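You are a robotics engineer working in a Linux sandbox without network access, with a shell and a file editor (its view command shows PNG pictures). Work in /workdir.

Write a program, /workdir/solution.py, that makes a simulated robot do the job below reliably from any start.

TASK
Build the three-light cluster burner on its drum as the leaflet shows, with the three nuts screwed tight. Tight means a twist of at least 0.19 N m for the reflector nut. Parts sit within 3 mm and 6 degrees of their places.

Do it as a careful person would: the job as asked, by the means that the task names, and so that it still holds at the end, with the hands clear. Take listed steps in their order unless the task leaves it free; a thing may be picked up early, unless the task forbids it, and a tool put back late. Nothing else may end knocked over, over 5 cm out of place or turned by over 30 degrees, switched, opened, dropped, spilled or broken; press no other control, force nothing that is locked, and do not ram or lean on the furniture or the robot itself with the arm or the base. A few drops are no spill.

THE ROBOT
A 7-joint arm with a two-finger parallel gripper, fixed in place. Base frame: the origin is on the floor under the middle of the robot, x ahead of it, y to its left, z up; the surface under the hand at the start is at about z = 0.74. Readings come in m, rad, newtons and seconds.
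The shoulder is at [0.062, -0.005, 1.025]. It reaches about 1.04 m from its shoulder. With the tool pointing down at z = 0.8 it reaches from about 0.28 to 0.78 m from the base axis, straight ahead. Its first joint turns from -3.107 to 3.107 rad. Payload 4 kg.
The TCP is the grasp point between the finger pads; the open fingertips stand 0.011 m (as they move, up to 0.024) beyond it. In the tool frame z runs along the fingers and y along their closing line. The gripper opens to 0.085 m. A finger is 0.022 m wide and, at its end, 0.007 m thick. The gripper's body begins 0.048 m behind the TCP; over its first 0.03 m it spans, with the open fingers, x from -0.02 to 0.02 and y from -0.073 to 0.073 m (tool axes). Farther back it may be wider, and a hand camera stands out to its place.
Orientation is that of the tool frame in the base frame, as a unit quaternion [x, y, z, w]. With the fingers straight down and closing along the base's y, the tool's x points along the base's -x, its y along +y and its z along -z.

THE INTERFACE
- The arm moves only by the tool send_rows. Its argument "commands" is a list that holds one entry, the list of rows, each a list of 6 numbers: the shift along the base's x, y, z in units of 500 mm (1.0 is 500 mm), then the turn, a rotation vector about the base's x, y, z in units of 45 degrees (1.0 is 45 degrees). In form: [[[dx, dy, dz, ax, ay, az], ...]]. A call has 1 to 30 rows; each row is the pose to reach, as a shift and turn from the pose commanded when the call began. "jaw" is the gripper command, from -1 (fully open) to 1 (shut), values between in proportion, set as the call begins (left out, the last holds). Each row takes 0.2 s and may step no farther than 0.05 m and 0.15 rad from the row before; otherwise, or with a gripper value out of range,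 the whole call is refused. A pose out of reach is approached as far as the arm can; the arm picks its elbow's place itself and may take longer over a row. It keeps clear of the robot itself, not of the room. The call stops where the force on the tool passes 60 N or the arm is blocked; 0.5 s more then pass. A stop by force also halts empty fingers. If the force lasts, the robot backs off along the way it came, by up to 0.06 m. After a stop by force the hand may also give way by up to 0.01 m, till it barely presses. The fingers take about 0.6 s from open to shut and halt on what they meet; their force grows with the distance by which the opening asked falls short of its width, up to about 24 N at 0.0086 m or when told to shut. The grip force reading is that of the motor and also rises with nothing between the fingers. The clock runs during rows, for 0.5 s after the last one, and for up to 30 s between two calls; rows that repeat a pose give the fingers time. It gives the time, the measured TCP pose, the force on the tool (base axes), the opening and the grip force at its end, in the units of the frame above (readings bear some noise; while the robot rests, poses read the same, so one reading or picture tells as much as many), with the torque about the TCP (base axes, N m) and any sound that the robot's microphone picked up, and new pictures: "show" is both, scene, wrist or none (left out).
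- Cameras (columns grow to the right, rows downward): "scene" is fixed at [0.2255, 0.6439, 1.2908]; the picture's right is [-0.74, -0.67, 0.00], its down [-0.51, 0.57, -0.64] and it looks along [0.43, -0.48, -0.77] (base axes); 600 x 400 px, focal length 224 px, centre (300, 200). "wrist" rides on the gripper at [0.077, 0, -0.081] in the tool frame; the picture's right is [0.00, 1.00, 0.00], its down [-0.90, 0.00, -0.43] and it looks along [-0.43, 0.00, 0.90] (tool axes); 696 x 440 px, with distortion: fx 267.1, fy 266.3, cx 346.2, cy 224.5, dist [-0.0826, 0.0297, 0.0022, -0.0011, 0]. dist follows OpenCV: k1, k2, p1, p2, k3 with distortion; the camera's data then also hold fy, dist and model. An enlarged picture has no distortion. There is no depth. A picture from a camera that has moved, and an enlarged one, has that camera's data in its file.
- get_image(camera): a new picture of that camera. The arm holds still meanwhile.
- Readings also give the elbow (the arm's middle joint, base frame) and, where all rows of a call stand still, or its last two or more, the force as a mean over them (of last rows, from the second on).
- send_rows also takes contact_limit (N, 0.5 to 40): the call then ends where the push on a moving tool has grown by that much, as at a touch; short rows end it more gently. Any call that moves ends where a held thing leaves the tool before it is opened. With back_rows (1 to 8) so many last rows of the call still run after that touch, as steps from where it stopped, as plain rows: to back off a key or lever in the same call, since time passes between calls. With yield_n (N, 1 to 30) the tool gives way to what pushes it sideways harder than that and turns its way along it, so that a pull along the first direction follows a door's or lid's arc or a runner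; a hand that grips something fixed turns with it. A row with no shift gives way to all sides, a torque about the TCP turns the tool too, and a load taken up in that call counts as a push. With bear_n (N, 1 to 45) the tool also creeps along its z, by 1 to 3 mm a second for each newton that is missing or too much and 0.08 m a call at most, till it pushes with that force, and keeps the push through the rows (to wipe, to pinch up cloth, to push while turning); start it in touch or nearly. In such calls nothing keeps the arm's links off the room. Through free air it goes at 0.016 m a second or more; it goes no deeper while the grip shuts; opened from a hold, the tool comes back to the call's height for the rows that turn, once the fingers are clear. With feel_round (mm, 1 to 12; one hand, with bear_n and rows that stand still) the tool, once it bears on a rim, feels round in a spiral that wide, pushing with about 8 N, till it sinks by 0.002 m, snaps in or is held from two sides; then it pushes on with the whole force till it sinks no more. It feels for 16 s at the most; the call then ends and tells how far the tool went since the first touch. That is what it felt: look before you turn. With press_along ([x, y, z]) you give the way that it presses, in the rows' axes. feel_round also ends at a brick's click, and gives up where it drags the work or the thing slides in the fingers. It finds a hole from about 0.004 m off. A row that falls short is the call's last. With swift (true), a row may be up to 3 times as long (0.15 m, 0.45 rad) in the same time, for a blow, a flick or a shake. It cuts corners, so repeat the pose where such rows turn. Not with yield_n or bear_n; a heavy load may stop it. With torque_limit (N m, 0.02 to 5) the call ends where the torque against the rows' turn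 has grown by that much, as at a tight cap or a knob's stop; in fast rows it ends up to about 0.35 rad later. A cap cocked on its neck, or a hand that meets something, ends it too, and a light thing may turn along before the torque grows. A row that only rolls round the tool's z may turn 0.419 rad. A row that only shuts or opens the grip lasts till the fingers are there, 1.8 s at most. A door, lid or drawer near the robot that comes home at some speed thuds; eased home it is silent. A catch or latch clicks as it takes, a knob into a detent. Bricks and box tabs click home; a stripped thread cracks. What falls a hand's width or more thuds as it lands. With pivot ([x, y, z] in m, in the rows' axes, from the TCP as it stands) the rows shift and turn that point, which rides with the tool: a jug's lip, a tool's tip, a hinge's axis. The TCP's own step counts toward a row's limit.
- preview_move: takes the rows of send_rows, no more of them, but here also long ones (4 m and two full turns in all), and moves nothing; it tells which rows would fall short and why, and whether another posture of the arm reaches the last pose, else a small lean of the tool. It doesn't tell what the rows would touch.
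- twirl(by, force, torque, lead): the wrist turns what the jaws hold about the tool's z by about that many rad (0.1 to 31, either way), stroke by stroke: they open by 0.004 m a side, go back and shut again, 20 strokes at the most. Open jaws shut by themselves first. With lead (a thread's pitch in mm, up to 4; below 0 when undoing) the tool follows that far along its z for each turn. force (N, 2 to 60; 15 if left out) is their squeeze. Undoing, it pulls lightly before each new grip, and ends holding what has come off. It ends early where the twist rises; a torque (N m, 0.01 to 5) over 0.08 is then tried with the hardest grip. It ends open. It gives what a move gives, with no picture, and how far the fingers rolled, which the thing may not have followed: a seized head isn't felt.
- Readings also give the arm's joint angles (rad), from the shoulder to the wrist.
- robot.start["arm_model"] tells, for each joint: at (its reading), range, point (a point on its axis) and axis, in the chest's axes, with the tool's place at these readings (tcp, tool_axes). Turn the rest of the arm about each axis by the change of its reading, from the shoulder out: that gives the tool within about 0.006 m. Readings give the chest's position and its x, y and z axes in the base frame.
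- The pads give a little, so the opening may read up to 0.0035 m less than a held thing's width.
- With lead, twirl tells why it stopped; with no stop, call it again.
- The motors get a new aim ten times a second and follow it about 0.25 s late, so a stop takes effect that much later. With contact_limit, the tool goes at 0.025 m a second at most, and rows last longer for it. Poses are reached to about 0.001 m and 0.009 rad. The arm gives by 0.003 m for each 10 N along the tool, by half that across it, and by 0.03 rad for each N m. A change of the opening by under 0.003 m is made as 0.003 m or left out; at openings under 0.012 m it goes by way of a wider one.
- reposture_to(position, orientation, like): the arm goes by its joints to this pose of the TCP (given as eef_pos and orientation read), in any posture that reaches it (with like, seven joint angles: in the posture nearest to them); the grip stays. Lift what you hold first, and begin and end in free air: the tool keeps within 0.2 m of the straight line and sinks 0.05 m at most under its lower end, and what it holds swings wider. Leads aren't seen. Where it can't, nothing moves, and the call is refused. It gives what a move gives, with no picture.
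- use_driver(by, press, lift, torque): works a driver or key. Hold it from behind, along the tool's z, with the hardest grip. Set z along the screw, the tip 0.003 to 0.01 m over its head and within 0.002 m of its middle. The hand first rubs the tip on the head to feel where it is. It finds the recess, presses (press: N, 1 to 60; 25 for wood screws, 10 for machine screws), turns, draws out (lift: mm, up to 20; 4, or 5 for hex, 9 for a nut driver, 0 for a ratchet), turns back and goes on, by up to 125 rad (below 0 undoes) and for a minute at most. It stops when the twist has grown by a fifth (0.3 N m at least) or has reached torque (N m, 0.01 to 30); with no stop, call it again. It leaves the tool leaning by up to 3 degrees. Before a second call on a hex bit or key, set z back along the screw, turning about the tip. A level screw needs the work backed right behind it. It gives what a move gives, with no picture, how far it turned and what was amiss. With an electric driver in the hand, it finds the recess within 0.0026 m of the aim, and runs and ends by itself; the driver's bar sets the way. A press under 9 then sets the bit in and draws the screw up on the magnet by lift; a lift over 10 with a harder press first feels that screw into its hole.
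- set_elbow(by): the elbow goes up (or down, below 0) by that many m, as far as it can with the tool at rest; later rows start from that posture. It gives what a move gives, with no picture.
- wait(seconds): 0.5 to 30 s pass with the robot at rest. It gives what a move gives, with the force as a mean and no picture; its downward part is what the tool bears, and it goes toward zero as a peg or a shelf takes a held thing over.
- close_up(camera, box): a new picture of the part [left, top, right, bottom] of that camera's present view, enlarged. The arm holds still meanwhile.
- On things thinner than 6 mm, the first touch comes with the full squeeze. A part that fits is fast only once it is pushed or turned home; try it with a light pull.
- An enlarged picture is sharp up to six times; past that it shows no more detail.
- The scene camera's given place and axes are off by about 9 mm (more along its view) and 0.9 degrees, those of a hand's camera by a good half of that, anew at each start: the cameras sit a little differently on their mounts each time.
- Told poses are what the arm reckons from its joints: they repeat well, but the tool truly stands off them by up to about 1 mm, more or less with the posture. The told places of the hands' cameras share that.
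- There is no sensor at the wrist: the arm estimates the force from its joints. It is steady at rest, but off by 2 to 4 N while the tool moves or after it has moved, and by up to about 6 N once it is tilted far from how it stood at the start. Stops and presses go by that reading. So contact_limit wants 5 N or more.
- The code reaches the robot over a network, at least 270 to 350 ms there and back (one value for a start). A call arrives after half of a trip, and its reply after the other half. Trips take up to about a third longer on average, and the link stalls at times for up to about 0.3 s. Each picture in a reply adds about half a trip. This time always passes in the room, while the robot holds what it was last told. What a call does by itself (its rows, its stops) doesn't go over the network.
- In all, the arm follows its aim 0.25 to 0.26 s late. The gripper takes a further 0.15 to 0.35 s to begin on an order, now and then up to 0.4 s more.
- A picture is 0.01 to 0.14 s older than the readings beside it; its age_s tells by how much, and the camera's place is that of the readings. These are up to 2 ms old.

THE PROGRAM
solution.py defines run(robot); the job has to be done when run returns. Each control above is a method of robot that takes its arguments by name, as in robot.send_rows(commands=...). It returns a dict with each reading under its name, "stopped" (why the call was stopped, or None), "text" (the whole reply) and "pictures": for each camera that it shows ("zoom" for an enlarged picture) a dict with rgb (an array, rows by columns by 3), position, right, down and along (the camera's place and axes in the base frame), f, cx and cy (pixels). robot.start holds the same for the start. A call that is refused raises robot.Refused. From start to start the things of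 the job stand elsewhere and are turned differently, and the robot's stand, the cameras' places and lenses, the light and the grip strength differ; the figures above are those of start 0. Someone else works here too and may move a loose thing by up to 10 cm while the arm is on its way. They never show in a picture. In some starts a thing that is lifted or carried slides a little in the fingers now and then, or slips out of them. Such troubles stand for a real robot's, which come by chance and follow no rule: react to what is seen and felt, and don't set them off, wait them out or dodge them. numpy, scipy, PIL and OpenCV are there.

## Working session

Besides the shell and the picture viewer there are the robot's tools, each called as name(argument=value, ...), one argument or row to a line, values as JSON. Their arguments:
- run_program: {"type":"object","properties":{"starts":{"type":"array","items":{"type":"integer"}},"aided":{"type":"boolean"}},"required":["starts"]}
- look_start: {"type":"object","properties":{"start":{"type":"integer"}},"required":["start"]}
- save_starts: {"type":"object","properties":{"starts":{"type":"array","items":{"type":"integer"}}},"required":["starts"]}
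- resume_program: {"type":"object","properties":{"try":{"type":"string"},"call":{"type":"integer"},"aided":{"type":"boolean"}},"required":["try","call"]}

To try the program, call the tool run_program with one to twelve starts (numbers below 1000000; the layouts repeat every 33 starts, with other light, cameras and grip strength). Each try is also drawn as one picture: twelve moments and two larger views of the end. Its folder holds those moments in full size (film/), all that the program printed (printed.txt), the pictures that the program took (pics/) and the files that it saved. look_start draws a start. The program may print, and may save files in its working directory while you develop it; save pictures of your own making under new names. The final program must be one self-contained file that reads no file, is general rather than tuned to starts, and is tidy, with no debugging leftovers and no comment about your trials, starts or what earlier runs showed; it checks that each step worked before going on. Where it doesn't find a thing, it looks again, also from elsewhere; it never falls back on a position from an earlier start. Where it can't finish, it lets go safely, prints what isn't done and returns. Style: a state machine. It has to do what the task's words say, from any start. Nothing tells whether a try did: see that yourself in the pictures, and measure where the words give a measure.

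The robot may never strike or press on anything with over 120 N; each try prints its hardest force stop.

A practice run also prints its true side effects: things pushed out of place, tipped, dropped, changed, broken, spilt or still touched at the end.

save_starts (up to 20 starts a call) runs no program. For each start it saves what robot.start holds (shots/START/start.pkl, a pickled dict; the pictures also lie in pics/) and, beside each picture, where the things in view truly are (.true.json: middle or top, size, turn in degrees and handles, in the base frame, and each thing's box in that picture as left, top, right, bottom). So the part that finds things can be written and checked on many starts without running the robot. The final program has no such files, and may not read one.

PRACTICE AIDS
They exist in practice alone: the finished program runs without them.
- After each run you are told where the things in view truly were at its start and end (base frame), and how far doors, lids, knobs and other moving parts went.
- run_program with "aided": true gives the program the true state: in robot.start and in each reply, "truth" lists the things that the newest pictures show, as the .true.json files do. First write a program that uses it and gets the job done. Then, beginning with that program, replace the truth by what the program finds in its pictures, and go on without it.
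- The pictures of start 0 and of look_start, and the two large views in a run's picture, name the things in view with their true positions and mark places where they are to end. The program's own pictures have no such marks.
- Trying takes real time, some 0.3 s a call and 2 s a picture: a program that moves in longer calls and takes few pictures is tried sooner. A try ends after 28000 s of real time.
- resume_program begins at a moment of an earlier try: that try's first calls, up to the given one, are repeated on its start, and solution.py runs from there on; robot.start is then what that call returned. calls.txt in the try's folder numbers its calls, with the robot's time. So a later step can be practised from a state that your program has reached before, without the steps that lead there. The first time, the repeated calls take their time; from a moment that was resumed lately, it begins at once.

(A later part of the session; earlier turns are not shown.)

```bash
cd /workdir && for r in 010 011 012 013; do echo "=== $r"; ls runs/${r}_start9; tail -45 runs/${r}_start9/printed.txt | cut -c1-220; done 2>&1 | head -150
```

```text
=== 010
calls.txt
film
film.png
pics
printed.txt
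solution.py
views.pkl
cal [-4.9, 5.9, -3.9] [426.7, 465.1, 738.7] [0.82, 0.81, 0.82, 0.78]
== spacer sleeve call 10 found [0.3, -0.1, -0.0] 0.68 lean 0 j [1.2, 1.1, -0.2, 0.6, 0.2, 1.4, -0.1]
 grasp True [0.4, -0.5, 0.1] open 20.0 grip 28.1 F [-0.9, -0.9, 1.9]
 held [-7.4, 0.5, 12.7] [ -0.1 -29.    0. ] 0.87 drum [0.2, 1.5, 0.0] 0.72 open 20.0 grip 27.5 F [-0.9, -0.6, 0.4] truth ([1.6, 2.7, 14.2], 0, [0.834, 0.854])
 in [-0.3, 0.0, 0.0] False [0.7, -0.8, 60.2] open 20.0 grip 28.2 F [-2.4, 0.8, 2.6] | stopped in row 17: the force on the tool changed by as much as was asked; the commanded pose now lies on the row's line, as far along 
 check [2.3, 0.4, -1.8] 0.84 truth ([1.4, 0.4, 0.4], 0, [0.774, 0.794])
== spacer sleeve call 29 found [0.9, 0.0, -0.0] 0.78 lean 21 j [1.1, 1.2, -0.3, 0.5, 0.3, 1.1, -0.1]
 grasp True [-0.3, 0.6, -0.4] open 20.0 grip 28.0 F [-3.2, -0.1, 0.6]
 held [-2.7, -0.4, 6.7] [-1.   0.5 -0. ] 0.66 drum [-0.1, -1.0, 0.0] 0.81 open 20.0 grip 27.5 F [-1.1, 0.9, 0.2] truth ([-0.4, -0.3, 6.8], 0, [0.833, 0.853])
 in [0.1, -0.1, -0.1] True [0.2, 0.2, 31.8] open 20.0 grip 27.9 F [-1.3, 1.3, 1.6] | None
 check [-0.1, 0.0, -4.4] 0.72 truth ([-0.9, -0.4, 0.4], 0, [0.774, 0.794])
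== spacer sleeve call 45 found [1.3, 0.8, -0.0] 0.81 lean 36 j [1.1, 1.2, -0.3, 0.7, 0.4, 0.6, -0.2]
 grasp True [-0.1, -0.3, -0.5] open 20.0 grip 27.4 F [-2.4, 1.9, 0.5]
 held [-0.8, 0.1, 1.9] [-0.2  0.2 -0. ] 0.77 drum [2.2, -0.8, 0.0] 0.82 open 20.0 grip 27.9 F [-2.0, 1.1, -0.8] truth ([-1.0, -0.3, 2.3], 0, [0.834, 0.854])
 in [0.1, -0.1, 0.0] True [1.4, -0.4, 33.5] open 20.0 grip 27.1 F [-2.5, 4.4, 3.4] | None
 check [0.7, 1.0, -2.6] 0.87 truth ([-0.6, 0.3, 0.4], 0, [0.774, 0.794])
== reflector call 63 found [0.6, 0.1, -0.0] 0.76 lean 18 j [0.8, 1.2, -0.5, 0.6, 0.4, 1.1, 0.2]
 grasp True [0.3, -0.5, 0.3] open 20.8 grip 28.1 F [-1.5, -0.4, 1.9]
 held [-0.7, 0.1, 3.4] [-0.2  0.1 -0.1] 0.73 drum [-2.2, -0.1, 0.0] 0.40 open 20.8 grip 27.4 F [-1.8, -0.3, -0.3] truth ([-0.7, -0.2, 3.0], 0, [0.833, 0.858])
 in [-0.2, 0.0, -0.0] True [0.2, -0.5, 52.8] open 20.8 grip 28.2 F [-0.9, 1.5, 1.2] | None
 check [1.5, -0.1, -2.2] 0.70 truth ([0.2, 0.2, 0.3], 0, [0.794, 0.818])
== nut call 80 found [0.5, 0.2, -0.0] 0.65 lean -0 j [0.5, 0.6, -0.4, 1.9, 0.4, 0.7, -0.3]
 grasp True [0.3, -0.2, -0.1] open 25.7 grip 27.2 F [-0.8, 0.1, 0.9]
 held [-1.4, 0.6, 3.5] [-0.4 -0.4  0. ] 0.66 drum [0.1, -0.0, 0.0] 0.53 open 25.7 grip 27.7 F [0.1, -1.9, -0.5] truth ([-0.1, 1.3, 3.6], 0, [0.834, 0.846])
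 in [-0.6, -0.6, -0.2] False [1.0, 0.8, 63.2] open 25.1 grip 27.8 F [0.1, 1.6, 1.0] | stopped in row 15: the force on the tool changed by as much as was asked; the commanded pose now lies on the row's line, as far along 
 twirl dz -2.6  open 38.3 grip 0.1 F [-0.5, -0.3, 0.2]
 twirl dz -3.7  open 38.3 grip 0.1 F [-0.4, -0.3, 0.3]
 check [-0.4, 1.8, -1.9] 0.78 truth ([-0.6, 2.2, 1.4], 0, [0.799, 0.811])
== nut call 102 found [0.4, 0.0, -0.0] 0.65 lean -0 j [0.6, 0.6, -0.2, 1.8, 0.2, 0.8, -0.2]
 grasp True [-0.5, -0.1, -0.6] open 25.1 grip 28.4 F [-0.8, -1.1, 2.3]
Traceback (most recent call last):
  File "solution.py", line 944, in run
    try: probe(robot)
         ~~~~~^^^^^^^
  File "solution.py", line 995, in probe
    back=-unit(np.cross(q.R[:,1],-UP))*(0.05 if k is REFLECTORS else 0.025)
                        ^^^
AttributeError: 'NoneType' object has no attribute 'R'
=== 011
calls.txt
film
film.png
pics
printed.txt
solution.py
views.pkl
 twirl 58.5 t 782 'time: 782.2\neef_pos: [0.4672, 0.4441, 0.8246]\norientation: [-0.37, 0.929, -0.005, -0.006]\nforce: [0.0, -0.8, 1.0]\nmean force: [-0.07, -0.78, 1.0]\nmoment: [-0.2, -0.01, -0.04]\nopening: 0.0383\ngra
 twirl 56.1 t 853 'time: 852.8\neef_pos: [0.4681, 0.4448, 0.8222]\norientation: [0.835, 0.551, -0.006, 0.002]\nforce: [-0.8, -1.4, -0.7]\nmean force: [-0.75, -1.55, -0.7]\nmoment: [0.03, -0.06, 0.04]\nopening: 0.0383\ngr
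 check [-0.1, -0.3, -0.0] 0.74 truth ([0.3, -0.3, 0.2], 0, [0.798, 0.81])
== pilot tube call 155 found [-0.1, -1.3, 0.0] 0.69 lean 54 j [1.1, 1.2, -0.1, 0.8, 0.2, 0.3, -0.2]
 grasp True [0.1, -0.4, -0.8] open 18.1 grip 27.7 F [-2.6, 1.4, 1.3]
 held [-0.8, -0.3, 1.2] [ 0.8 -0.4 -0. ] 0.73 drum [0.2, -0.7, 0.0] 0.70 open 18.1 grip 28.5 F [-2.5, 2.4, 0.4] truth ([-0.4, 0.8, 1.5], 1, [0.832, 0.926])
 in [-0.1, 0.2, 0.1] False [0.6, -0.2, 20.8] open 18.1 grip 27.3 F [-3.8, 2.6, 1.0] | stopped in row 6: the force on the tool changed by as much as was asked; the commanded pose now lies on the row's line, as far along a
 push False [2.4, -1.1, 20.8] open 18.1 grip 27.9 F [-3.2, 2.8, 2.0]
 check [0.6, 0.1, -6.3] 0.77 truth ([-0.2, 0.1, -1.8], 0, [0.762, 0.856])
== nozzle call 176 found [-0.1, 0.2, 0.0] 0.71 lean -0 j [0.5, 0.7, -0.2, 1.6, 0.2, 0.9, -0.1]
 grasp True [-0.3, 0.2, 0.0] open 17.3 grip 27.8 F [0.6, -0.6, 0.6]
 held [0.1, -0.1, -0.2] [-0.4 -0.1  0. ] 0.56 drum [-0.4, 0.4, 0.0] 0.70 open 17.3 grip 27.1 F [-0.7, -1.2, -0.6] truth ([0.4, -0.2, -0.1], 1, [0.835, 0.867])
 in [-0.2, 0.1, -0.6] False [0.1, 0.2, 72.2] open 17.3 grip 27.4 F [-0.7, -0.4, 1.3] | stopped in row 11: the force on the tool changed by as much as was asked; the commanded pose now lies on the row's line, as far along
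 push False [0.6, -0.3, 72.1] open 17.3 grip 27.9 F [-0.1, -0.7, 1.0]
 check [0.5, -0.1, 2.7] 0.64 truth ([1.0, -0.2, 2.2], 0, [0.812, 0.844])
== nozzle call 196 found [-0.8, -0.7, 0.0] 0.73 lean -0 j [0.4, 0.5, -0.3, 2.0, 0.2, 0.7, 0.3]
 grasp True [0.2, 0.8, 0.2] open 17.5 grip 28.0 F [-0.3, -1.3, 0.9]
 held [0.7, -0.4, -0.6] [ 0.3 -0.1  0. ] 0.54 drum [0.1, 0.7, 0.0] 0.77 open 17.5 grip 27.8 F [-0.9, -1.0, 0.2] truth ([0.3, 0.2, -0.1], 0, [0.835, 0.867])
 in [-0.1, -0.6, 0.1] False [0.1, 0.1, 72.4] open 17.5 grip 27.5 F [-0.9, 0.0, 2.4] | stopped in row 10: the force on the tool changed by as much as was asked; the commanded pose now lies on the row's line, as far along 
 push False [0.1, 0.1, 72.3] open 17.5 grip 28.1 F [-1.3, -0.2, 1.1]
 check [-0.1, -0.2, 3.1] 0.58 truth ([-0.3, 0.0, 2.2], 0, [0.812, 0.844])
== nozzle call 216 found [-0.3, -0.2, 0.0] 0.75 lean -0 j [0.4, 0.5, 0.1, 2.0, -0.1, 0.6, -0.7]
 grasp True [0.2, 0.2, 0.4] open 17.5 grip 27.7 F [0.0, -0.2, 1.7]
 held [0.1, -0.9, -0.3] [ 0.2  0.1 -0. ] 0.48 drum [0.5, -0.4, 0.0] 0.68 open 17.5 grip 27.3 F [-0.6, -0.5, -0.7] truth ([0.7, 0.4, 0.6], 0, [0.835, 0.867])
 in [0.5, 0.3, 0.7] False [0.5, 0.2, 78.9] open 17.5 grip 27.8 F [-0.8, -0.7, 0.7] | stopped in row 7: the force on the tool changed by as much as was asked; the commanded pose now lies on the row's line, as far along as
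 push True [0.3, -0.1, 70.8] open 17.5 grip 27.6 F [-1.5, -2.4, 8.7]
 check [0.0, 0.0, 2.8] 0.65 truth ([-0.1, -0.2, 2.2], 0, [0.812, 0.844])
== mantle call 234 found [-0.9, -0.5, 0.0] 0.74 lean -0 j [0.2, 0.6, -0.1, 1.8, 0.1, 0.8, -0.1]
 grasp True [-0.1, -0.9, -0.1] open 27.3 grip 28.0 F [0.1, -0.3, 1.9]
 held [-0.5, 0.7, 0.9] [-0.1  1.2 -0. ] 0.62 drum [-0.1, -0.2, 0.0] 0.53 open 27.3 grip 27.9 F [-0.5, -1.9, -0.4] truth ([0.5, 0.6, 1.2], 0, [0.857, 0.897])
 in [-0.2, 0.1, -0.8] False [0.3, -0.4, 94.0] open 27.3 grip 27.3 F [-0.2, -0.4, 1.5] | stopped in row 11: the force on the tool changed by as much as was asked; the commanded pose now lies on the row's line, as far alon
 push True [1.8, -1.1, 93.5] open 27.3 grip 28.2 F [-1.5, -2.7, 16.7]
 check [0.0, 0.5, 2.8] 0.68 truth ([0.5, 0.7, 3.2], 0, [0.835, 0.875])
== mantle call 254 found [-0.5, 0.2, 0.0] 0.75 lean -0 j [0.3, 0.4, -0.1, 2.2, 0.1, 0.5, -0.1]
 grasp True [0.3, 0.1, 0.1] open 27.5 grip 27.9 F [-0.8, -0.4, 1.0]
 held [0.1, -0.1, 0.5] [-0.5  1.5 -0. ] 0.63 drum [-0.4, -1.1, 0.0] 0.63 open 27.5 grip 28.3 F [0.0, -1.8, -0.3] truth ([0.3, 0.7, 0.2], 0, [0.857, 0.897])
 in [0.0, 0.1, -0.0] False [1.0, 0.3, 94.3] open 27.5 grip 27.6 F [0.6, -1.0, 0.9] | stopped in row 11: the force on the tool changed by as much as was asked; the commanded pose now lies on the row's line, as far along a
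 push False [1.0, -0.2, 94.1] open 27.3 grip 28.0 F [0.1, -1.5, 2.4]
 check [0.2, 0.6, 3.6] 0.61 truth ([0.1, 1.2, 3.2], 0, [0.835, 0.875])
== mantle call 273 found [-0.7, 0.2, 0.0] 0.74 lean -0 j [0.4, 0.5, -0.1, 2.0, 0.1, 0.6, -0.1]
 grasp True [-0.6, -0.3, 0.0] open 27.3 grip 28.2 F [-0.7, -1.3, 0.5]
 held [-0.1, -0.3, 0.9] [-0.1  1.   0. ] 0.61 drum [0.3, 1.2, 0.0] 0.55 open 27.3 grip 27.4 F [-0.8, 0.8, 1.4] truth ([1.0, 0.4, 0.8], 0, [0.857, 0.897])
 in [0.7, -0.5, -0.1] False [0.3, -0.5, 94.3] open 27.3 grip 27.8 F [-1.2, -1.4, 1.9] | stopped in row 11: the force on the tool changed by as much as was asked; the commanded pose now lies on the row's line, as far alon
 push False [0.8, -1.3, 94.1] open 27.3 grip 28.0 F [-1.4, -0.8, 2.6]
 check [0.5, 0.4, 3.0] 0.66 truth ([1.2, 0.9, 3.2], 0, [0.835, 0.875])
=== 012
calls.txt
film
film.png
pics
printed.txt
solution.py
free 0.26
free 0.15 (154.0, 0.798)
grip 0.15 27.8 96.3 (154.0, 0.798)
0 0.21 94.9  
1 0.23 93.6 (154.0, 0.798) 
2 0.2 92.3  
3 0.14 90.6 (154.0, 0.798) 
4 0.17 89.2  
5 0.09 87.4 (154.0, 0.798) 
6 0.08 86.3  
7 0.19 84.6 (154.0, 0.798) 
8 0.07 83.2  
9 0.18 81.9 (154.0, 0.798) 
10 0.2 80.5  
11 0.3 79.1 (154.0, 0.798) 
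12 0.37 75.0  
13 0.46 70.3 (154.0, 0.798) 
14 0.33 65.7  
15 0.17 60.7 (154.0, 0.798) 
16 0.11 55.9  
17 0.06 51.6 (154.0, 0.798) 
18 0.35 47.2  
19 0.37 42.6 (154.0, 0.798) 
20 0.21 37.8  
21 0.2 33.4 (154.0, 0.798) 
22 0.11 28.7  
23 0.0 23.6 (154.0, 0.798) 
24 0.19 19.6  
25 0.34 15.2 (154.0, 0.798) 
open 0.06 (154.0, 0.798)
grip 0.12 14.8
undo 0 -0.04 16.2  
undo 1 -0.04 18.1 (154.0, 0.798) 
undo 2 -0.1 19.4  
undo 3 -0.05 21.1 (154.0, 0.798) 
undo 4 -0.04 22.7  
undo 5 -0.12 24.7 (156.0, 0.798) 
undo 6 0.02 26.5  
undo 7 0.05 28.4 (160.0, 0.798) 
undo 8 -0.12 34.2  
```

```bash
cd /workdir && cat runs/013_start9/printed.txt | cut -c1-700 | head -70; tail -40 runs/013_start9/solution.py
```

```text
['fingers rolled: 6.301', 'strokes: 5', 'stopped: the twist at the wrist rose to the torque asked for'] 165.0 -0.03
free [0.13 0.12 0.11 0.16 0.09 0.17 0.02 0.07 0.17 0.19] 0.123
jaw 1.0 28.1 155.0 [-0.04  0.17  0.29  0.12  0.27  0.01  0.12 -0.07  0.04  0.21] 0.1
jaw 1.0 27.3 155.0 [ 0.03  0.02  0.07  0.15  0.22 -0.08  0.22 -0.01 -0.1   0.16] 0.08
['fingers rolled: 6.004', 'strokes: 3'] 154.0 -2.642
free undo [ 0.    0.08  0.05 -0.05  0.15  0.12 -0.05  0.21  0.12 -0.04  0.06  0.12
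 -0.03  0.04] 0.056
undo 27.7 -147.0 [-0.04 -0.36 -0.07  0.11 -0.24 -0.14  0.14 -0.14 -0.06  0.05 -0.02 -0.05
  0.07  0.11]
import numpy as np
from scipy.spatial.transform import Rotation
def run(robot):
    def nut():
        r=robot.close_up(camera='wrist',box=[270,220,420,320])
        t=[t for t in r['truth'] if t['name']=='reflector nut' and t['centre'][2]>0.78]
        return t[0]['yaw'] if t else None
    def roll(a,n=1,dz=0,**k): return robot.send_rows(commands=[[[0,0,dz*(i+1)/n/.5,0,0,-a*(i+1)/n/(np.pi/4)] for i in range(n)]+[[0,0,dz/.5,0,0,-a/(np.pi/4)]]],**k)
    def extra(r): return [l for l in r['text'].split('\n') if l.split(':')[0] in('sound','stopped','fingers rolled','strokes') or 'sound' in l]
    def sweep(jaw,s=1,n=10):
        roll(-0.2*s); roll(0.2*s)
        r=roll(0,1,jaw=jaw); r=roll(0,3); g=r['grasp_force']; M=[]
        for i in range(n): M.append(roll(0.08*s)['moment'][2])
        y=nut(); roll(0,1,jaw=0.1); roll(0,3); roll(-0.08*s*n,3)
        return np.array(M),g,y
    r=robot.twirl(by=31,force=15,torque=0.1,lead=1.5); print(extra(r),nut(),r['joint angles'][6])
    f,_,_=sweep(0.1); print('free',f,f.mean().round(3))
    for jaw in (1.0,1.0):
        m,g,y=sweep(jaw); print('jaw',jaw,g,y,(m-f).round(2),(m-f)[3:].mean().round(3))
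    r=robot.twirl(by=6,force=60,torque=1.0,lead=0.0); print(extra(r),nut(),r['joint angles'][6])
    f,_,_=sweep(0.1,-1,14); print('free undo',f,f.mean().round(3))
    m,g,y=sweep(1.0,-1,14); print('undo',g,y,(m-f).round(2))
```

```bash
cd /workdir && sed -n 170,178p runs/015_start27/calls.txt && cat > solution.py <<'E'
import numpy as np
from scipy.spatial.transform import Rotation
def run(robot):
    S={'r':robot.start}
    p0=np.array(robot.start['eef_pos']); R0=Rotation.from_quat(robot.start['orientation'])
    cur=[0.0]
    def nut():
        r=robot.close_up(camera='wrist',box=[270,220,420,320])
        t=[t for t in r['truth'] if t['name']=='reflector nut' and t['centre'][2]>0.78]
        d=[t for t in r['truth'] if t['name']=='cluster drum']
        return (t[0]['yaw'],t[0]['centre']) if t else None, d and (d[0]['yaw'],d[0]['centre'])
    def roll(a,n=1,dz=0,hold=1,**k):
        ax=R0.as_matrix()[:,2]
        rows=[[0,0,dz*(i+1)/n/.5,*(ax*a*(i+1)/n/(np.pi/4))] for i in range(n)]
        r=robot.send_rows(commands=[[[float(x) for x in w] for w in rows+rows[-1:]*hold]],**k); S['r']=r; return r
    def info(r): return 't%.1f'%r['time'],np.round((np.array(r['eef_pos'])-p0)*1e3,1).tolist(),r['force'],r['moment'],r['opening'],r['grasp_force'],np.round(r['joint angles'],2).tolist(),r['stopped']
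    print(info(robot.start),nut())
    print('rest',[roll(0,hold=0)['moment'][2] for i in range(10)])
    r=robot.wait(seconds=3); print(r['text'])
    print('free+',[roll(0.05,hold=0)['moment'][2] for i in range(20)])
    print('free-',[roll(-0.05,hold=0)['moment'][2] for i in range(20)])
    OPEN=1-2*0.036/0.085
    print(info(roll(-1.5,4)))
    for k in range(15):
        roll(0,1,hold=0,jaw=1.0)
        r=roll(3.0,8,dz=-0.0015*3/6.283 if k<13 else 0); print(k,info(r),nut() if k%2==0 or k>10 else '')
        roll(0,1,hold=0,jaw=OPEN)
        r=roll(-3.0,8)
    print(info(r))
    roll(0,1,hold=0,jaw=1.0)
    print('rest gripped',[roll(0,hold=0)['moment'][2] for i in range(6)])
    for i in range(30):
        r=roll(0.04,hold=0); print(i,[r['moment'][2]]+[roll(0,hold=0)['moment'][2] for i in range(3)],r['opening'],r['grasp_force'],round(r['joint angles'][6],3))
    roll(0,1,hold=0,jaw=OPEN)
    print('rest open',[roll(0,hold=0)['moment'][2] for i in range(6)],nut())
E
```

```text
170 408.9 s send_rows
171 410.6 s send_rows
172 412.1 s send_rows
173 413.6 s send_rows
174 415.1 s send_rows
175 478.7 s twirl
176 538.5 s twirl
177 612.1 s twirl
178 689.4 s twirl
```

resume_program(
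  try="015_start27",
  call=174,
  aided=true,
)

```text
start 27: the program ran to its end; ended at 815 s after 258 calls; force stops 0; side effects: none; picture: runs/016_start27/film.png
truly, at the start (base frame, m): cluster drum middle [0.611, 0.367, 0.78], turned -80.0 degrees; spacer sleeve middle [0.646, 0.774, 0.76], turned -24.0 degrees; clay nozzle middle [0.533, 0.223, 0.766], turned -31.0 degrees; round mantle middle [0.658, 0.201, 0.77], turned -90.0 degrees; spacer sleeve middle [0.523, 0.613, 0.76], turned 132.0 degrees; clay nozzle middle [0.479, 0.093, 0.766], turned -70.0 degrees; round mantle middle [0.658, 0.121, 0.77], turned -90.0 degrees; spacer sleeve middle [0.502, 0.545, 0.76], turned -16.0 degrees; clay nozzle middle [0.525, -0.006, 0.766], turned -77.0 degrees; round mantle middle [0.666, -0.127, 0.753], turned -153.0 degrees; enamel reflector middle [0.672, 0.584, 0.762], turned 120.0 degrees; pilot tube middle [0.651, 0.737, 0.797], turned -95.0 degrees; reflector nut middle [0.457, 0.008, 0.756], turned 144.0 degrees; reflector nut middle [0.618, 0.191, 0.756], turned 87.0 degrees; reflector nut middle [0.543, 0.17, 0.756], turned -113.0 degrees; cluster burner parts board middle [0.578, 0.122, 0.745], turned -90.0 degrees
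truly, at the end (base frame, m): cluster drum middle [0.611, 0.367, 0.78], turned -79.0 degrees; spacer sleeve middle [0.646, 0.774, 0.76], turned -24.0 degrees; clay nozzle middle [0.533, 0.223, 0.766], turned -31.0 degrees; round mantle middle [0.658, 0.201, 0.77], turned -90.0 degrees; spacer sleeve middle [0.585, 0.676, 0.76], turned 131.0 degrees; clay nozzle middle [0.479, 0.093, 0.766], turned -70.0 degrees; round mantle middle [0.658, 0.121, 0.77], turned -90.0 degrees; spacer sleeve middle [0.653, 0.375, 0.784], turned -50.0 degrees; clay nozzle middle [0.525, -0.006, 0.766], turned -77.0 degrees; round mantle middle [0.666, -0.127, 0.753], turned -153.0 degrees; enamel reflector middle [0.672, 0.585, 0.762], turned 120.0 degrees; pilot tube middle [0.651, 0.737, 0.797], turned -93.0 degrees; reflector nut middle [0.457, 0.008, 0.756], turned 144.0 degrees; reflector nut middle [0.618, 0.191, 0.756], turned 87.0 degrees; reflector nut middle [0.543, 0.17, 0.756], turned -113.0 degrees; cluster burner parts board middle [0.578, 0.122, 0.745], turned -90.0 degrees
-1.57], None) 
10 ('t608.7', [-0.1, 0.2, -7.9], [-1.7, 0.6, -2.5], [-0.18, -0.35, -0.08], 0.0, 19.8, [0.59, 1.19, 0.4, 0.38, -0.27, 1.73, -1.57], None) (None, (-79.0, [0.611, 0.367, 0.78]))
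11 ('t620.9', [0.1, 0.3, -8.1], [-0.5, 1.1, -0.9], [-0.15, -0.06, -0.11], 0.0, 19.0, [0.59, 1.2, 0.41, 0.35, -0.28, 1.74, -1.57], None) (None, (-79.0, [0.611, 0.367, 0.78]))
12 ('t632.9', [0.0, 0.4, -9.0], [0.1, 1.8, -0.6], [-0.19, -0.24, -0.15], 0.0, 19.4, [0.59, 1.19, 0.41, 0.36, -0.28, 1.73, -1.57], None) (None, (-79.0, [0.611, 0.367, 0.78]))
13 ('t644.9', [-0.5, 0.2, -9.1], [-0.2, 0.3, -2.3], [-0.14, -0.14, -0.01], 0.0, 19.9, [0.59, 1.19, 0.41, 0.38, -0.28, 1.72, -1.57], None) (None, (-79.0, [0.611, 0.367, 0.78]))
14 ('t656.7', [0.2, 0.3, -9.5], [-0.6, -0.1, -0.4], [-0.03, -0.27, -0.11], 0.0, 19.4, [0.59, 1.2, 0.42, 0.35, -0.28, 1.74, -1.57], None) (None, (-79.0, [0.611, 0.367, 0.78]))
('t663.4', [0.2, 0.2, -8.4], [-1.1, 0.5, -0.8], [-0.23, -0.29, -0.19], 0.0359, 0.1, [0.5, 1.22, -0.17, 0.3, 0.24, 1.77, 1.32], None)
rest gripped [-0.15, -0.15, -0.15, -0.15, -0.15, -0.14]
0 [0.01, 0.0, 0.01, 0.01] 0.0 19.9 1.283
1 [0.08, 0.04, 0.03, 0.03] 0.0 19.2 1.246
2 [-0.09, 0.04, 0.06, 0.05] 0.0 19.4 1.204
3 [-0.06, -0.03, -0.03, -0.02] 0.0 19.1 1.168
4 [-0.09, -0.11, -0.1, -0.09] 0.0 19.2 1.127
5 [0.0, 0.04, 0.03, 0.05] 0.0 19.2 1.093
6 [-0.02, -0.01, 0.0, -0.01] 0.0 19.2 1.052
7 [0.08, 0.07, 0.06, 0.07] 0.0 19.1 1.011
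8 [0.08, 0.07, 0.08, 0.08] 0.0 19.4 0.97
9 [-0.06, -0.07, -0.07, -0.06] 0.0 19.0 0.93
10 [-0.04, -0.03, -0.04, -0.02] 0.0 19.1 0.888
11 [-0.18, -0.17, -0.18, -0.16] 0.0 19.4 0.85
12 [-0.04, -0.04, -0.04, -0.04] 0.0 20.0 0.815
13 [-0.13, -0.09, -0.1, -0.1] 0.0 19.0 0.771
14 [-0.11, -0.09, -0.1, -0.09] 0.0 19.7 0.731
15 [0.0, 0.03, 0.0, 0.03] 0.0 19.4 0.695
16 [-0.04, -0.02, -0.04, -0.01] 0.0 19.9 0.656
17 [-0.01, 0.02, 0.02, 0.03] 0.0 19.4 0.613
18 [-0.05, -0.04, -0.03, -0.03] 0.0 19.3 0.576
19 [0.04, 0.04, 0.03, 0.03] 0.0 18.9 0.541
20 [-0.06, -0.04, -0.03, -0.03] 0.0 19.5 0.501
21 [-0.05, -0.07, -0.07, -0.06] 0.0 19.4 0.459
22 [-0.06, -0.04, -0.04, -0.06] 0.0 19.2 0.417
23 [-0.1, -0.1, -0.1, -0.1] 0.0 19.9 0.38
24 [-0.02, -0.02, -0.01, -0.03] 0.0 19.5 0.34
25 [-0.13, -0.15, -0.15, -0.15] 0.0 19.7 0.302
26 [-0.1, -0.08, -0.09, -0.08] 0.0 19.3 0.262
27 [0.07, 0.06, 0.04, 0.07] 0.0 19.3 0.22
28 [-0.01, 0.0, -0.02, -0.01] 0.0 19.7 0.185
29 [-0.01, 0.0, -0.01, 0.01] 0.0 19.3 0.145
rest open [-0.01, 0.01, -0.01, 0.0, 0.02, 0.01] (None, (-79.0, [0.611, 0.367, 0.78]))
```

```bash
cd /workdir && sed -n 138,143p runs/015_start30/calls.txt; head -c 2500 runs/016_start27/printed.txt
```

```text
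138 320.7 s send_rows
139 322.1 s send_rows
140 385.1 s twirl
141 457.8 s twirl
142 506.9 s twirl
143 515.8 s twirl
('t419.5', [0.0, 0.0, 0.0], [0.6, 0.1, -0.1], [-0.1, -0.12, 0.1], 0.034, 0.0, [0.46, 1.24, -0.56, 0.29, 0.6, 1.8, -0.23], None) (None, (-79.0, [0.611, 0.367, 0.78]))
rest [0.09, 0.09, 0.09, 0.1, 0.11, 0.09, 0.09, 0.1, 0.09, 0.09]
time: 435.1
eef_pos: [0.6499, 0.3093, 0.8916]
orientation: [0.98, 0.182, -0.048, 0.064]
force: [0.3, 0.4, -0.2]
mean force: [0.54, 0.34, -0.11]
moment: [-0.14, -0.16, 0.09]
opening: 0.034
grasp_force: 0.1
joint angles: [0.459, 1.236, -0.557, 0.286, 0.604, 1.799, -0.229]
elbow: [0.4178, 0.1698, 1.1662]
chest position: [-0.0001, 0.0001, 1.0247]
chest axes: [[1.0, 0.0, 0.0], [0.0, 1.0, 0.0], [0.0, 0.0, 1.0]]
stops so far: 1
free+ [-0.02, -0.04, -0.08, -0.19, -0.13, 0.02, 0.05, -0.02, -0.12, -0.21, 0.01, -0.01, -0.24, -0.05, -0.1, -0.17, -0.14, -0.04, -0.17, -0.12]
free- [-0.17, -0.01, 0.12, -0.09, 0.0, -0.02, -0.16, -0.09, -0.16, -0.13, -0.23, 0.02, -0.11, 0.06, -0.04, -0.01, 0.05, 0.11, 0.14, 0.05]
('t482.7', [0.0, 0.4, 0.6], [-2.0, 1.4, -1.1], [-0.28, -0.45, 0.14], 0.034, 0.1, [0.46, 1.26, -0.65, 0.24, 0.7, 1.84, 1.27], None)
0 ('t488.5', [0.3, 0.2, -1.1], [-2.3, 0.4, -0.9], [-0.07, -0.38, -0.03], 0.0, 19.5, [0.58, 1.2, 0.4, 0.33, -0.27, 1.76, -1.58], None) (None, (-79.0, [0.611, 0.367, 0.78]))
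1 ('t500.8', [0.3, 0.6, -0.9], [-1.0, 0.8, 0.0], [-0.34, -0.37, -0.04], 0.0, 19.7, [0.58, 1.19, 0.4, 0.34, -0.26, 1.75, -1.58], None) 
2 ('t512.2', [0.1, 0.3, -1.7], [-0.6, -0.1, -0.4], [-0.09, -0.1, 0.0], 0.0, 19.9, [0.58, 1.19, 0.4, 0.34, -0.27, 1.75, -1.58], None) (None, (-79.0, [0.611, 0.367, 0.78]))
3 ('t525.0', [-0.6, 0.3, -2.4], [-0.4, 0.4, -0.6], [-0.09, -0.24, 0.03], 0.0, 19.0, [0.58, 1.19, 0.39, 0.35, -0.26, 1.74, -1.58], None) 
4 ('t536.7', [-0.3, 0.3, -3.3], [-1.1, 0.1, -1.0], [-0.1, -0.34, -0.11], 0.0, 19.3, [0.58, 1.19, 0.39, 0.35, -0.26, 1.74, -1.58], None) (None, (-79.0, [0.611, 0.367, 0.78]))
5 ('t549.1', [-0.4, 0.2, -5.0], [-0.3, 0.5, -1.0], [-0.06, -0.33, -0.04], 0.0, 19.4, [0.58, 1.19, 0.4, 0.36, -0.27, 1.74, -1.57], None) 
6 ('t560.8', [0.1, 0.4, -5.0], [-1.9, 1.4, -1.4], [-0.26, -0.36, -0.08], 0.0, 19.5, [0.58, 1.2, 0.4, 0.34, -0.27, 1.75, -1.58], None) (None, (-79.0, [0.611, 0.367, 0.78]))
7 ('t573.1', [-0.1, 0.8, -5.7], [-1.5, 1.1, -0.9], [-0.12, -0.43, -0.08], 0.0, 19.1, [0.59, 1.19, 0.4, 0.36, -0.26, 1.74, -1.57], None) 
8 ('t584.5', [0.1, 0.3, -6.0], [-0.7, 0.6, -1.2], [-0.32, -0.35, -0.05], 0.0, 19.1, [0.58, 1.2, 0.4, 0.34, -0.27, 1.75, -1.58], None) (None, (-79.0, [0.611, 0.367, 0.78]))
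9 ('t597.0', [0.0, 0.4, -6
```

resume_program(
  try="015_start30",
  call=139,
  aided=true,
)

```text
start 30: the program ran to its end; ended at 670 s after 258 calls; force stops 0; side effects: none; picture: runs/017_start30/film.png
truly, at the start (base frame, m): cluster drum middle [0.59, 0.324, 0.78], turned -124.0 degrees; spacer sleeve middle [0.505, 0.708, 0.76], turned 48.0 degrees; clay nozzle middle [0.523, -0.004, 0.766], turned -165.0 degrees; round mantle middle [0.409, 0.099, 0.77], turned 95.0 degrees; spacer sleeve middle [0.431, 0.618, 0.76], turned 19.0 degrees; clay nozzle middle [0.531, 0.03, 0.766], turned 173.0 degrees; round mantle middle [0.483, 0.116, 0.77], turned 52.0 degrees; spacer sleeve middle [0.464, 0.542, 0.76], turned 150.0 degrees; clay nozzle middle [0.407, 0.146, 0.766], turned 24.0 degrees; round mantle middle [0.664, -0.052, 0.77], turned 70.0 degrees; enamel reflector middle [0.583, 0.556, 0.762], turned -88.0 degrees; pilot tube middle [0.58, 0.691, 0.797], turned -88.0 degrees; reflector nut middle [0.403, -0.061, 0.753], turned 3.0 degrees; reflector nut middle [0.611, 0.109, 0.756], turned 140.0 degrees; reflector nut middle [0.557, 0.076, 0.756], turned 21.0 degrees; cluster burner parts board middle [0.542, 0.595, 0.757], turned -88.0 degrees
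truly, at the end (base frame, m): cluster drum middle [0.59, 0.324, 0.78], turned -125.0 degrees; clay nozzle middle [0.523, -0.004, 0.766], turned -165.0 degrees; round mantle middle [0.409, 0.099, 0.77], turned 95.0 degrees; clay nozzle middle [0.531, 0.03, 0.766], turned 173.0 degrees; round mantle middle [0.483, 0.116, 0.77], turned 52.0 degrees; clay nozzle middle [0.407, 0.146, 0.766], turned 24.0 degrees; enamel reflector middle [0.588, 0.327, 0.806], turned -125.0 degrees; pilot tube middle [0.58, 0.691, 0.797], turned -88.0 degrees; reflector nut middle [0.403, -0.061, 0.753], turned 3.0 degrees; reflector nut middle [0.591, 0.372, 0.811], turned 172.0 degrees; reflector nut middle [0.557, 0.076, 0.756], turned 21.0 degrees; cluster burner parts board middle [0.542, 0.595, 0.757], turned -88.0 degrees; cluster burner leaflet middle [0.832, 0.246, 0.873], turned -86.0 degrees; cluster burner parts board middle [0.545, 0.07, 0.745], turned -90.0 degrees
9, 0.324, 0.78]))
11 ('t493.4', [3.1, -1.7, -0.3], [-1.3, -1.3, 3.7], [-0.06, -0.01, 0.01], 0.0, 24.8, [0.76, 1.01, 0.42, 0.91, -0.37, 1.29, 0.78], None) ((172.0, [0.591, 0.372, 0.811]), (-125.0, [0.59, 0.324, 0.78]))
12 ('t504.6', [4.0, -2.3, -0.5], [0.2, -0.1, 4.1], [-0.14, 0.09, 0.02], 0.0, 25.0, [0.77, 1.01, 0.44, 0.91, -0.38, 1.29, 0.79], None) ((172.0, [0.591, 0.372, 0.811]), (-125.0, [0.59, 0.324, 0.78]))
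13 ('t515.4', [3.6, -2.6, -0.3], [0.4, -0.9, 5.1], [-0.27, 0.25, 0.11], 0.0, 24.9, [0.77, 1.01, 0.44, 0.92, -0.39, 1.28, 0.8], None) ((172.0, [0.591, 0.372, 0.811]), (-125.0, [0.59, 0.324, 0.78]))
14 ('t524.8', [2.7, -2.8, -0.5], [0.9, 0.1, 1.0], [-0.14, 0.1, -0.06], 0.0, 25.0, [0.24, 1.32, -1.42, 0.89, 1.28, 1.61, 2.67], 'stopped in row 2: the held thing left the tool; the commanded pose is now the measured one') ((172.0, [0.591, 0.372, 0.811]), (-125.0, [0.59, 0.324, 0.78]))
('t529.0', [2.6, -2.6, -0.9], [0.2, 0.4, 0.0], [-0.16, -0.03, 0.01], 0.036, 0.0, [0.24, 1.4, -1.63, 0.89, 1.48, 1.72, 3.06], None)
rest gripped [0.03, 0.03, 0.03, 0.03, 0.03, 0.03]
0 [0.0, 0.0, 0.01, 0.0] 0.0 25.3 3.021
1 [0.06, 0.06, 0.06, 0.06] 0.0 24.7 2.981
2 [0.02, 0.02, 0.02, 0.02] 0.0 25.2 2.948
3 [-0.06, -0.05, -0.06, -0.06] 0.0 24.6 2.906
4 [-0.09, -0.09, -0.08, -0.08] 0.0 24.6 2.866
5 [-0.07, -0.07, -0.07, -0.06] 0.0 24.8 2.824
6 [-0.06, -0.06, -0.06, -0.06] 0.0 24.7 2.782
7 [0.01, 0.03, 0.02, 0.02] 0.0 25.0 2.747
8 [0.06, 0.06, 0.06, 0.07] 0.0 25.1 2.704
9 [0.01, 0.01, 0.01, 0.01] 0.0 24.9 2.662
10 [-0.05, -0.05, -0.05, -0.05] 0.0 25.4 2.621
11 [-0.01, -0.01, -0.01, -0.01] 0.0 25.1 2.587
12 [-0.03, -0.03, -0.03, -0.03] 0.0 24.7 2.539
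13 [-0.06, -0.06, -0.05, -0.06] 0.0 25.8 2.505
14 [-0.03, -0.03, -0.03, -0.03] 0.0 25.1 2.463
15 [0.02, 0.02, 0.02, 0.02] 0.0 25.2 2.426
16 [0.07, 0.06, 0.06, 0.06] 0.0 24.7 2.386
17 [0.06, 0.06, 0.06, 0.06] 0.0 24.9 2.347
18 [0.07, 0.07, 0.07, 0.07] 0.0 24.9 2.307
19 [0.07, 0.07, 0.08, 0.07] 0.0 25.4 2.26
20 [0.03, 0.03, 0.04, 0.03] 0.0 24.8 2.22
21 [0.03, 0.03, 0.03, 0.04] 0.0 25.0 2.183
22 [0.06, 0.05, 0.06, 0.06] 0.0 25.0 2.143
23 [0.11, 0.12, 0.11, 0.11] 0.0 24.9 2.096
24 [0.07, 0.07, 0.07, 0.07] 0.0 25.1 2.061
25 [0.14, 0.14, 0.14, 0.15] 0.0 25.1 2.025
26 [0.09, 0.09, 0.09, 0.09] 0.0 25.1 1.984
27 [-0.02, -0.02, -0.02, -0.01] 0.0 25.2 1.946
28 [0.0, 0.0, 0.01, 0.0] 0.0 24.6 1.908
29 [0.0, 0.0, 0.01, 0.01] 0.0 25.1 1.862
rest open [0.03, 0.03, 0.03, 0.03, 0.02, 0.03] ((172.0, [0.591, 0.372, 0.811]), (-125.0, [0.59, 0.324, 0.78]))
```

```bash
cd /workdir && cut -c1-330 runs/017_start30/printed.txt | sed -n '1,2p;16,36p'
```

```text
('t320.2', [0.0, 0.0, 0.0], [0.1, -0.1, 0.3], [-0.18, 0.07, 0.0], 0.0344, 0.0, [0.57, 0.99, -0.09, 0.91, 0.08, 1.24, -0.03], None) ((173.0, [0.591, 0.372, 0.811]), (-124.0, [0.59, 0.324, 0.78]))
rest [0.0, -0.01, 0.0, 0.0, 0.0, 0.0, 0.0, -0.01, 0.0, 0.0]
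free- [-0.04, -0.05, 0.02, 0.08, 0.1, 0.14, 0.13, -0.02, -0.05, -0.1, -0.15, -0.06, -0.08, -0.1, -0.01, 0.03, 0.02, -0.04, 0.01, -0.03]
('t379.0', [1.0, 0.2, 0.1], [0.4, -1.1, 0.1], [0.06, -0.05, 0.14], 0.0344, 0.0, [0.29, 1.19, -1.07, 0.88, 0.97, 1.46, 1.08], None)
0 ('t383.9', [0.4, 0.6, -0.3], [0.9, 0.1, 1.4], [0.16, 0.13, -0.02], 0.0, 22.3, [0.98, 1.16, 1.12, 0.94, -0.98, 1.49, -1.04], None) ((173.0, [0.591, 0.372, 0.811]), (-124.0, [0.59, 0.324, 0.78]))
1 ('t394.0', [0.7, 0.7, -0.1], [1.4, 0.2, 1.9], [-0.04, 0.12, -0.09], 0.0, 25.2, [0.98, 1.16, 1.12, 0.94, -0.98, 1.48, -1.04], None) 
2 ('t403.9', [1.7, 0.8, -0.4], [0.7, -1.5, 2.6], [-0.01, 0.04, 0.11], 0.0, 24.8, [0.98, 1.16, 1.12, 0.95, -0.98, 1.48, -1.05], None) ((173.0, [0.591, 0.372, 0.811]), (-124.0, [0.59, 0.324, 0.78]))
3 ('t414.2', [1.5, 0.7, -0.3], [2.5, -1.2, 2.9], [-0.05, 0.24, -0.09], 0.0, 25.5, [0.98, 1.16, 1.12, 0.95, -0.98, 1.47, -1.04], None) 
4 ('t422.2', [1.2, -0.2, -0.5], [0.1, 0.1, 0.5], [-0.08, -0.02, 0.07], 0.0, 25.4, [0.38, 1.08, -0.68, 0.89, 0.6, 1.33, 0.64], 'stopped in row 2: the held thing left the tool; the commanded pose is now the measured one') ((172.0, [0.591, 0.372, 0.811]), (-124.0, [0.59, 0.324, 0.78]))
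5 ('t433.8', [1.2, 0.0, -0.4], [-0.9, -0.8, 1.3], [0.04, 0.09, -0.03], 0.0, 25.6, [0.76, 1.01, 0.41, 0.91, -0.36, 1.28, 0.77], None) 
6 ('t443.9', [2.0, -0.1, -0.1], [0.1, -0.3, 3.5], [-0.16, -0.04, 0.04], 0.0, 24.7, [0.78, 1.01, 0.47, 0.92, -0.41, 1.29, 0.8], None) ((172.0, [0.591, 0.372, 0.811]), (-124.0, [0.59, 0.324, 0.78]))
7 ('t454.5', [2.8, -0.6, -0.3], [0.4, -1.9, 4.2], [-0.06, -0.07, 0.06], 0.0, 24.7, [0.78, 1.01, 0.47, 0.93, -0.42, 1.28, 0.8], None) 
8 ('t465.3', [3.1, -0.7, -0.4], [-1.2, -1.2, 4.3], [-0.14, 0.07, 0.05], 0.0, 24.7, [0.78, 1.01, 0.47, 0.92, -0.41, 1.28, 0.8], None) ((172.0, [0.591, 0.372, 0.811]), (-125.0, [0.59, 0.324, 0.78]))
9 ('t474.5', [2.1, -1.1, -0.5], [0.5, 0.0, 0.5], [-0.08, 0.11, 0.14], 0.0, 24.9, [0.25, 1.27, -1.29, 0.89, 1.17, 1.55, 2.55], 'stopped in row 2: the held thing left the tool; the commanded pose is now the measured one') 
10 ('t482.8', [2.5, -2.1, -0.3], [-0.3, -0.4, 3.0], [-0.25, 0.06, -0.03], 0.0, 25.2, [0.74, 1.0, 0.35, 0.91, -0.31, 1.27, 0.76], None) ((172.0, [0.591, 0.372, 0.811]), (-125.0, [0.59, 0.324, 0.78]))
11 ('t493.4', [3.1, -1.7, -0.3], [-1.3, -1.3, 3.7], [-0.06, -0.01, 0.01], 0.0, 24.8, [0.76, 1.01, 0.42, 0.91, -0.37, 1.29, 0.78], None) ((172.0, [0.591, 0.372, 0.811]), (-125.0, [0.59, 0.324, 0.78]))
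12 ('t504.6', [4.0, -2.3, -0.5], [0.2, -0.1, 4.1], [-0.14, 0.09, 0.02], 0.0, 25.0, [0.77, 1.01, 0.44, 0.91, -0.38, 1.29, 0.79], None) ((172.0, [0.591, 0.372, 0.811]), (-125.0, [0.59, 0.324, 0.78]))
13 ('t515.4', [3.6, -2.6, -0.3], [0.4, -0.9, 5.1], [-0.27, 0.25, 0.11], 0.0, 24.9, [0.77, 1.01, 0.44, 0.92, -0.39, 1.28, 0.8], None) ((172.0, [0.591, 0.372, 0.811]), (-125.0, [0.59, 0.324, 0.78]))
14 ('t524.8', [2.7, -2.8, -0.5], [0.9, 0.1, 1.0], [-0.14, 0.1, -0.06], 0.0, 25.0, [0.24, 1.32, -1.42, 0.89, 1.28, 1.61, 2.67], 'stopped in row 2: the held thing left the tool; the commanded pose is now the measured one') ((172.0, [0.591, 0.372, 0.811]), (-125.0, [0.59, 0.324, 0.78]))
('t529.0', [2.6, -2.6, -0.9], [0.2, 0.4, 0.0], [-0.16, -0.03, 0.01], 0.036, 0.0, [0.24, 1.4, -1.63, 0.89, 1.48, 1.72, 3.06], None)
rest gripped [0.03, 0.03, 0.03, 0.03, 0.03, 0.03]
0 [0.0, 0.0, 0.01, 0.0] 0.0 25.3 3.021
1 [0.06, 0.06, 0.06, 0.06] 0.0 24.7 2.981
```

```bash
cd /workdir && sed -n '3,15p' runs/017_start30/printed.txt | cut -c1-200; sed -n '/^carry n 12[0-9]/,/^choose n 14/p' runs/015_start30/log.txt | cut -c1-400 | tail -22; sed -n 128,146p runs/017_start30/calls.txt
```

```text
time: 335.0
eef_pos: [0.5915, 0.3714, 0.8453]
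orientation: [0.953, 0.304, 0.0, 0.0]
force: [0.1, -0.1, 0.4]
mean force: [0.06, -0.09, 0.39]
moment: [-0.18, 0.07, 0.0]
opening: 0.0344
grasp_force: 0.0
joint angles: [0.572, 0.991, -0.094, 0.911, 0.084, 1.241, -0.033]
elbow: [0.3589, 0.1859, 1.256]
chest position: [0.0002, -0.0, 1.0248]
chest axes: [[1.0, 0.0, 0.0], [0.0, 1.0, 0.0], [0.0, 0.0, 1.0]]
free+ [0.08, 0.1, 0.09, 0.08, 0.1, 0.02, -0.01, -0.03, 0.0, 0.07, -0.02, -0.03, 0.07, 0.0, -0.1, -0.05, 0.06, -0.03, 0.01, -0.02]
128 301.0 s send_rows
129 303.2 s send_rows
130 304.7 s send_rows
131 306.7 s send_rows
132 309.6 s send_rows
133 310.0 s close_up
134 311.9 s send_rows
135 313.4 s send_rows
136 315.9 s send_rows
137 317.4 s send_rows
138 318.8 s send_rows
139 320.2 s send_rows
140 320.5 s close_up
141 321.7 s send_rows
142 322.8 s send_rows
143 323.9 s send_rows
144 324.9 s send_rows
145 325.9 s send_rows
146 326.9 s send_rows
```

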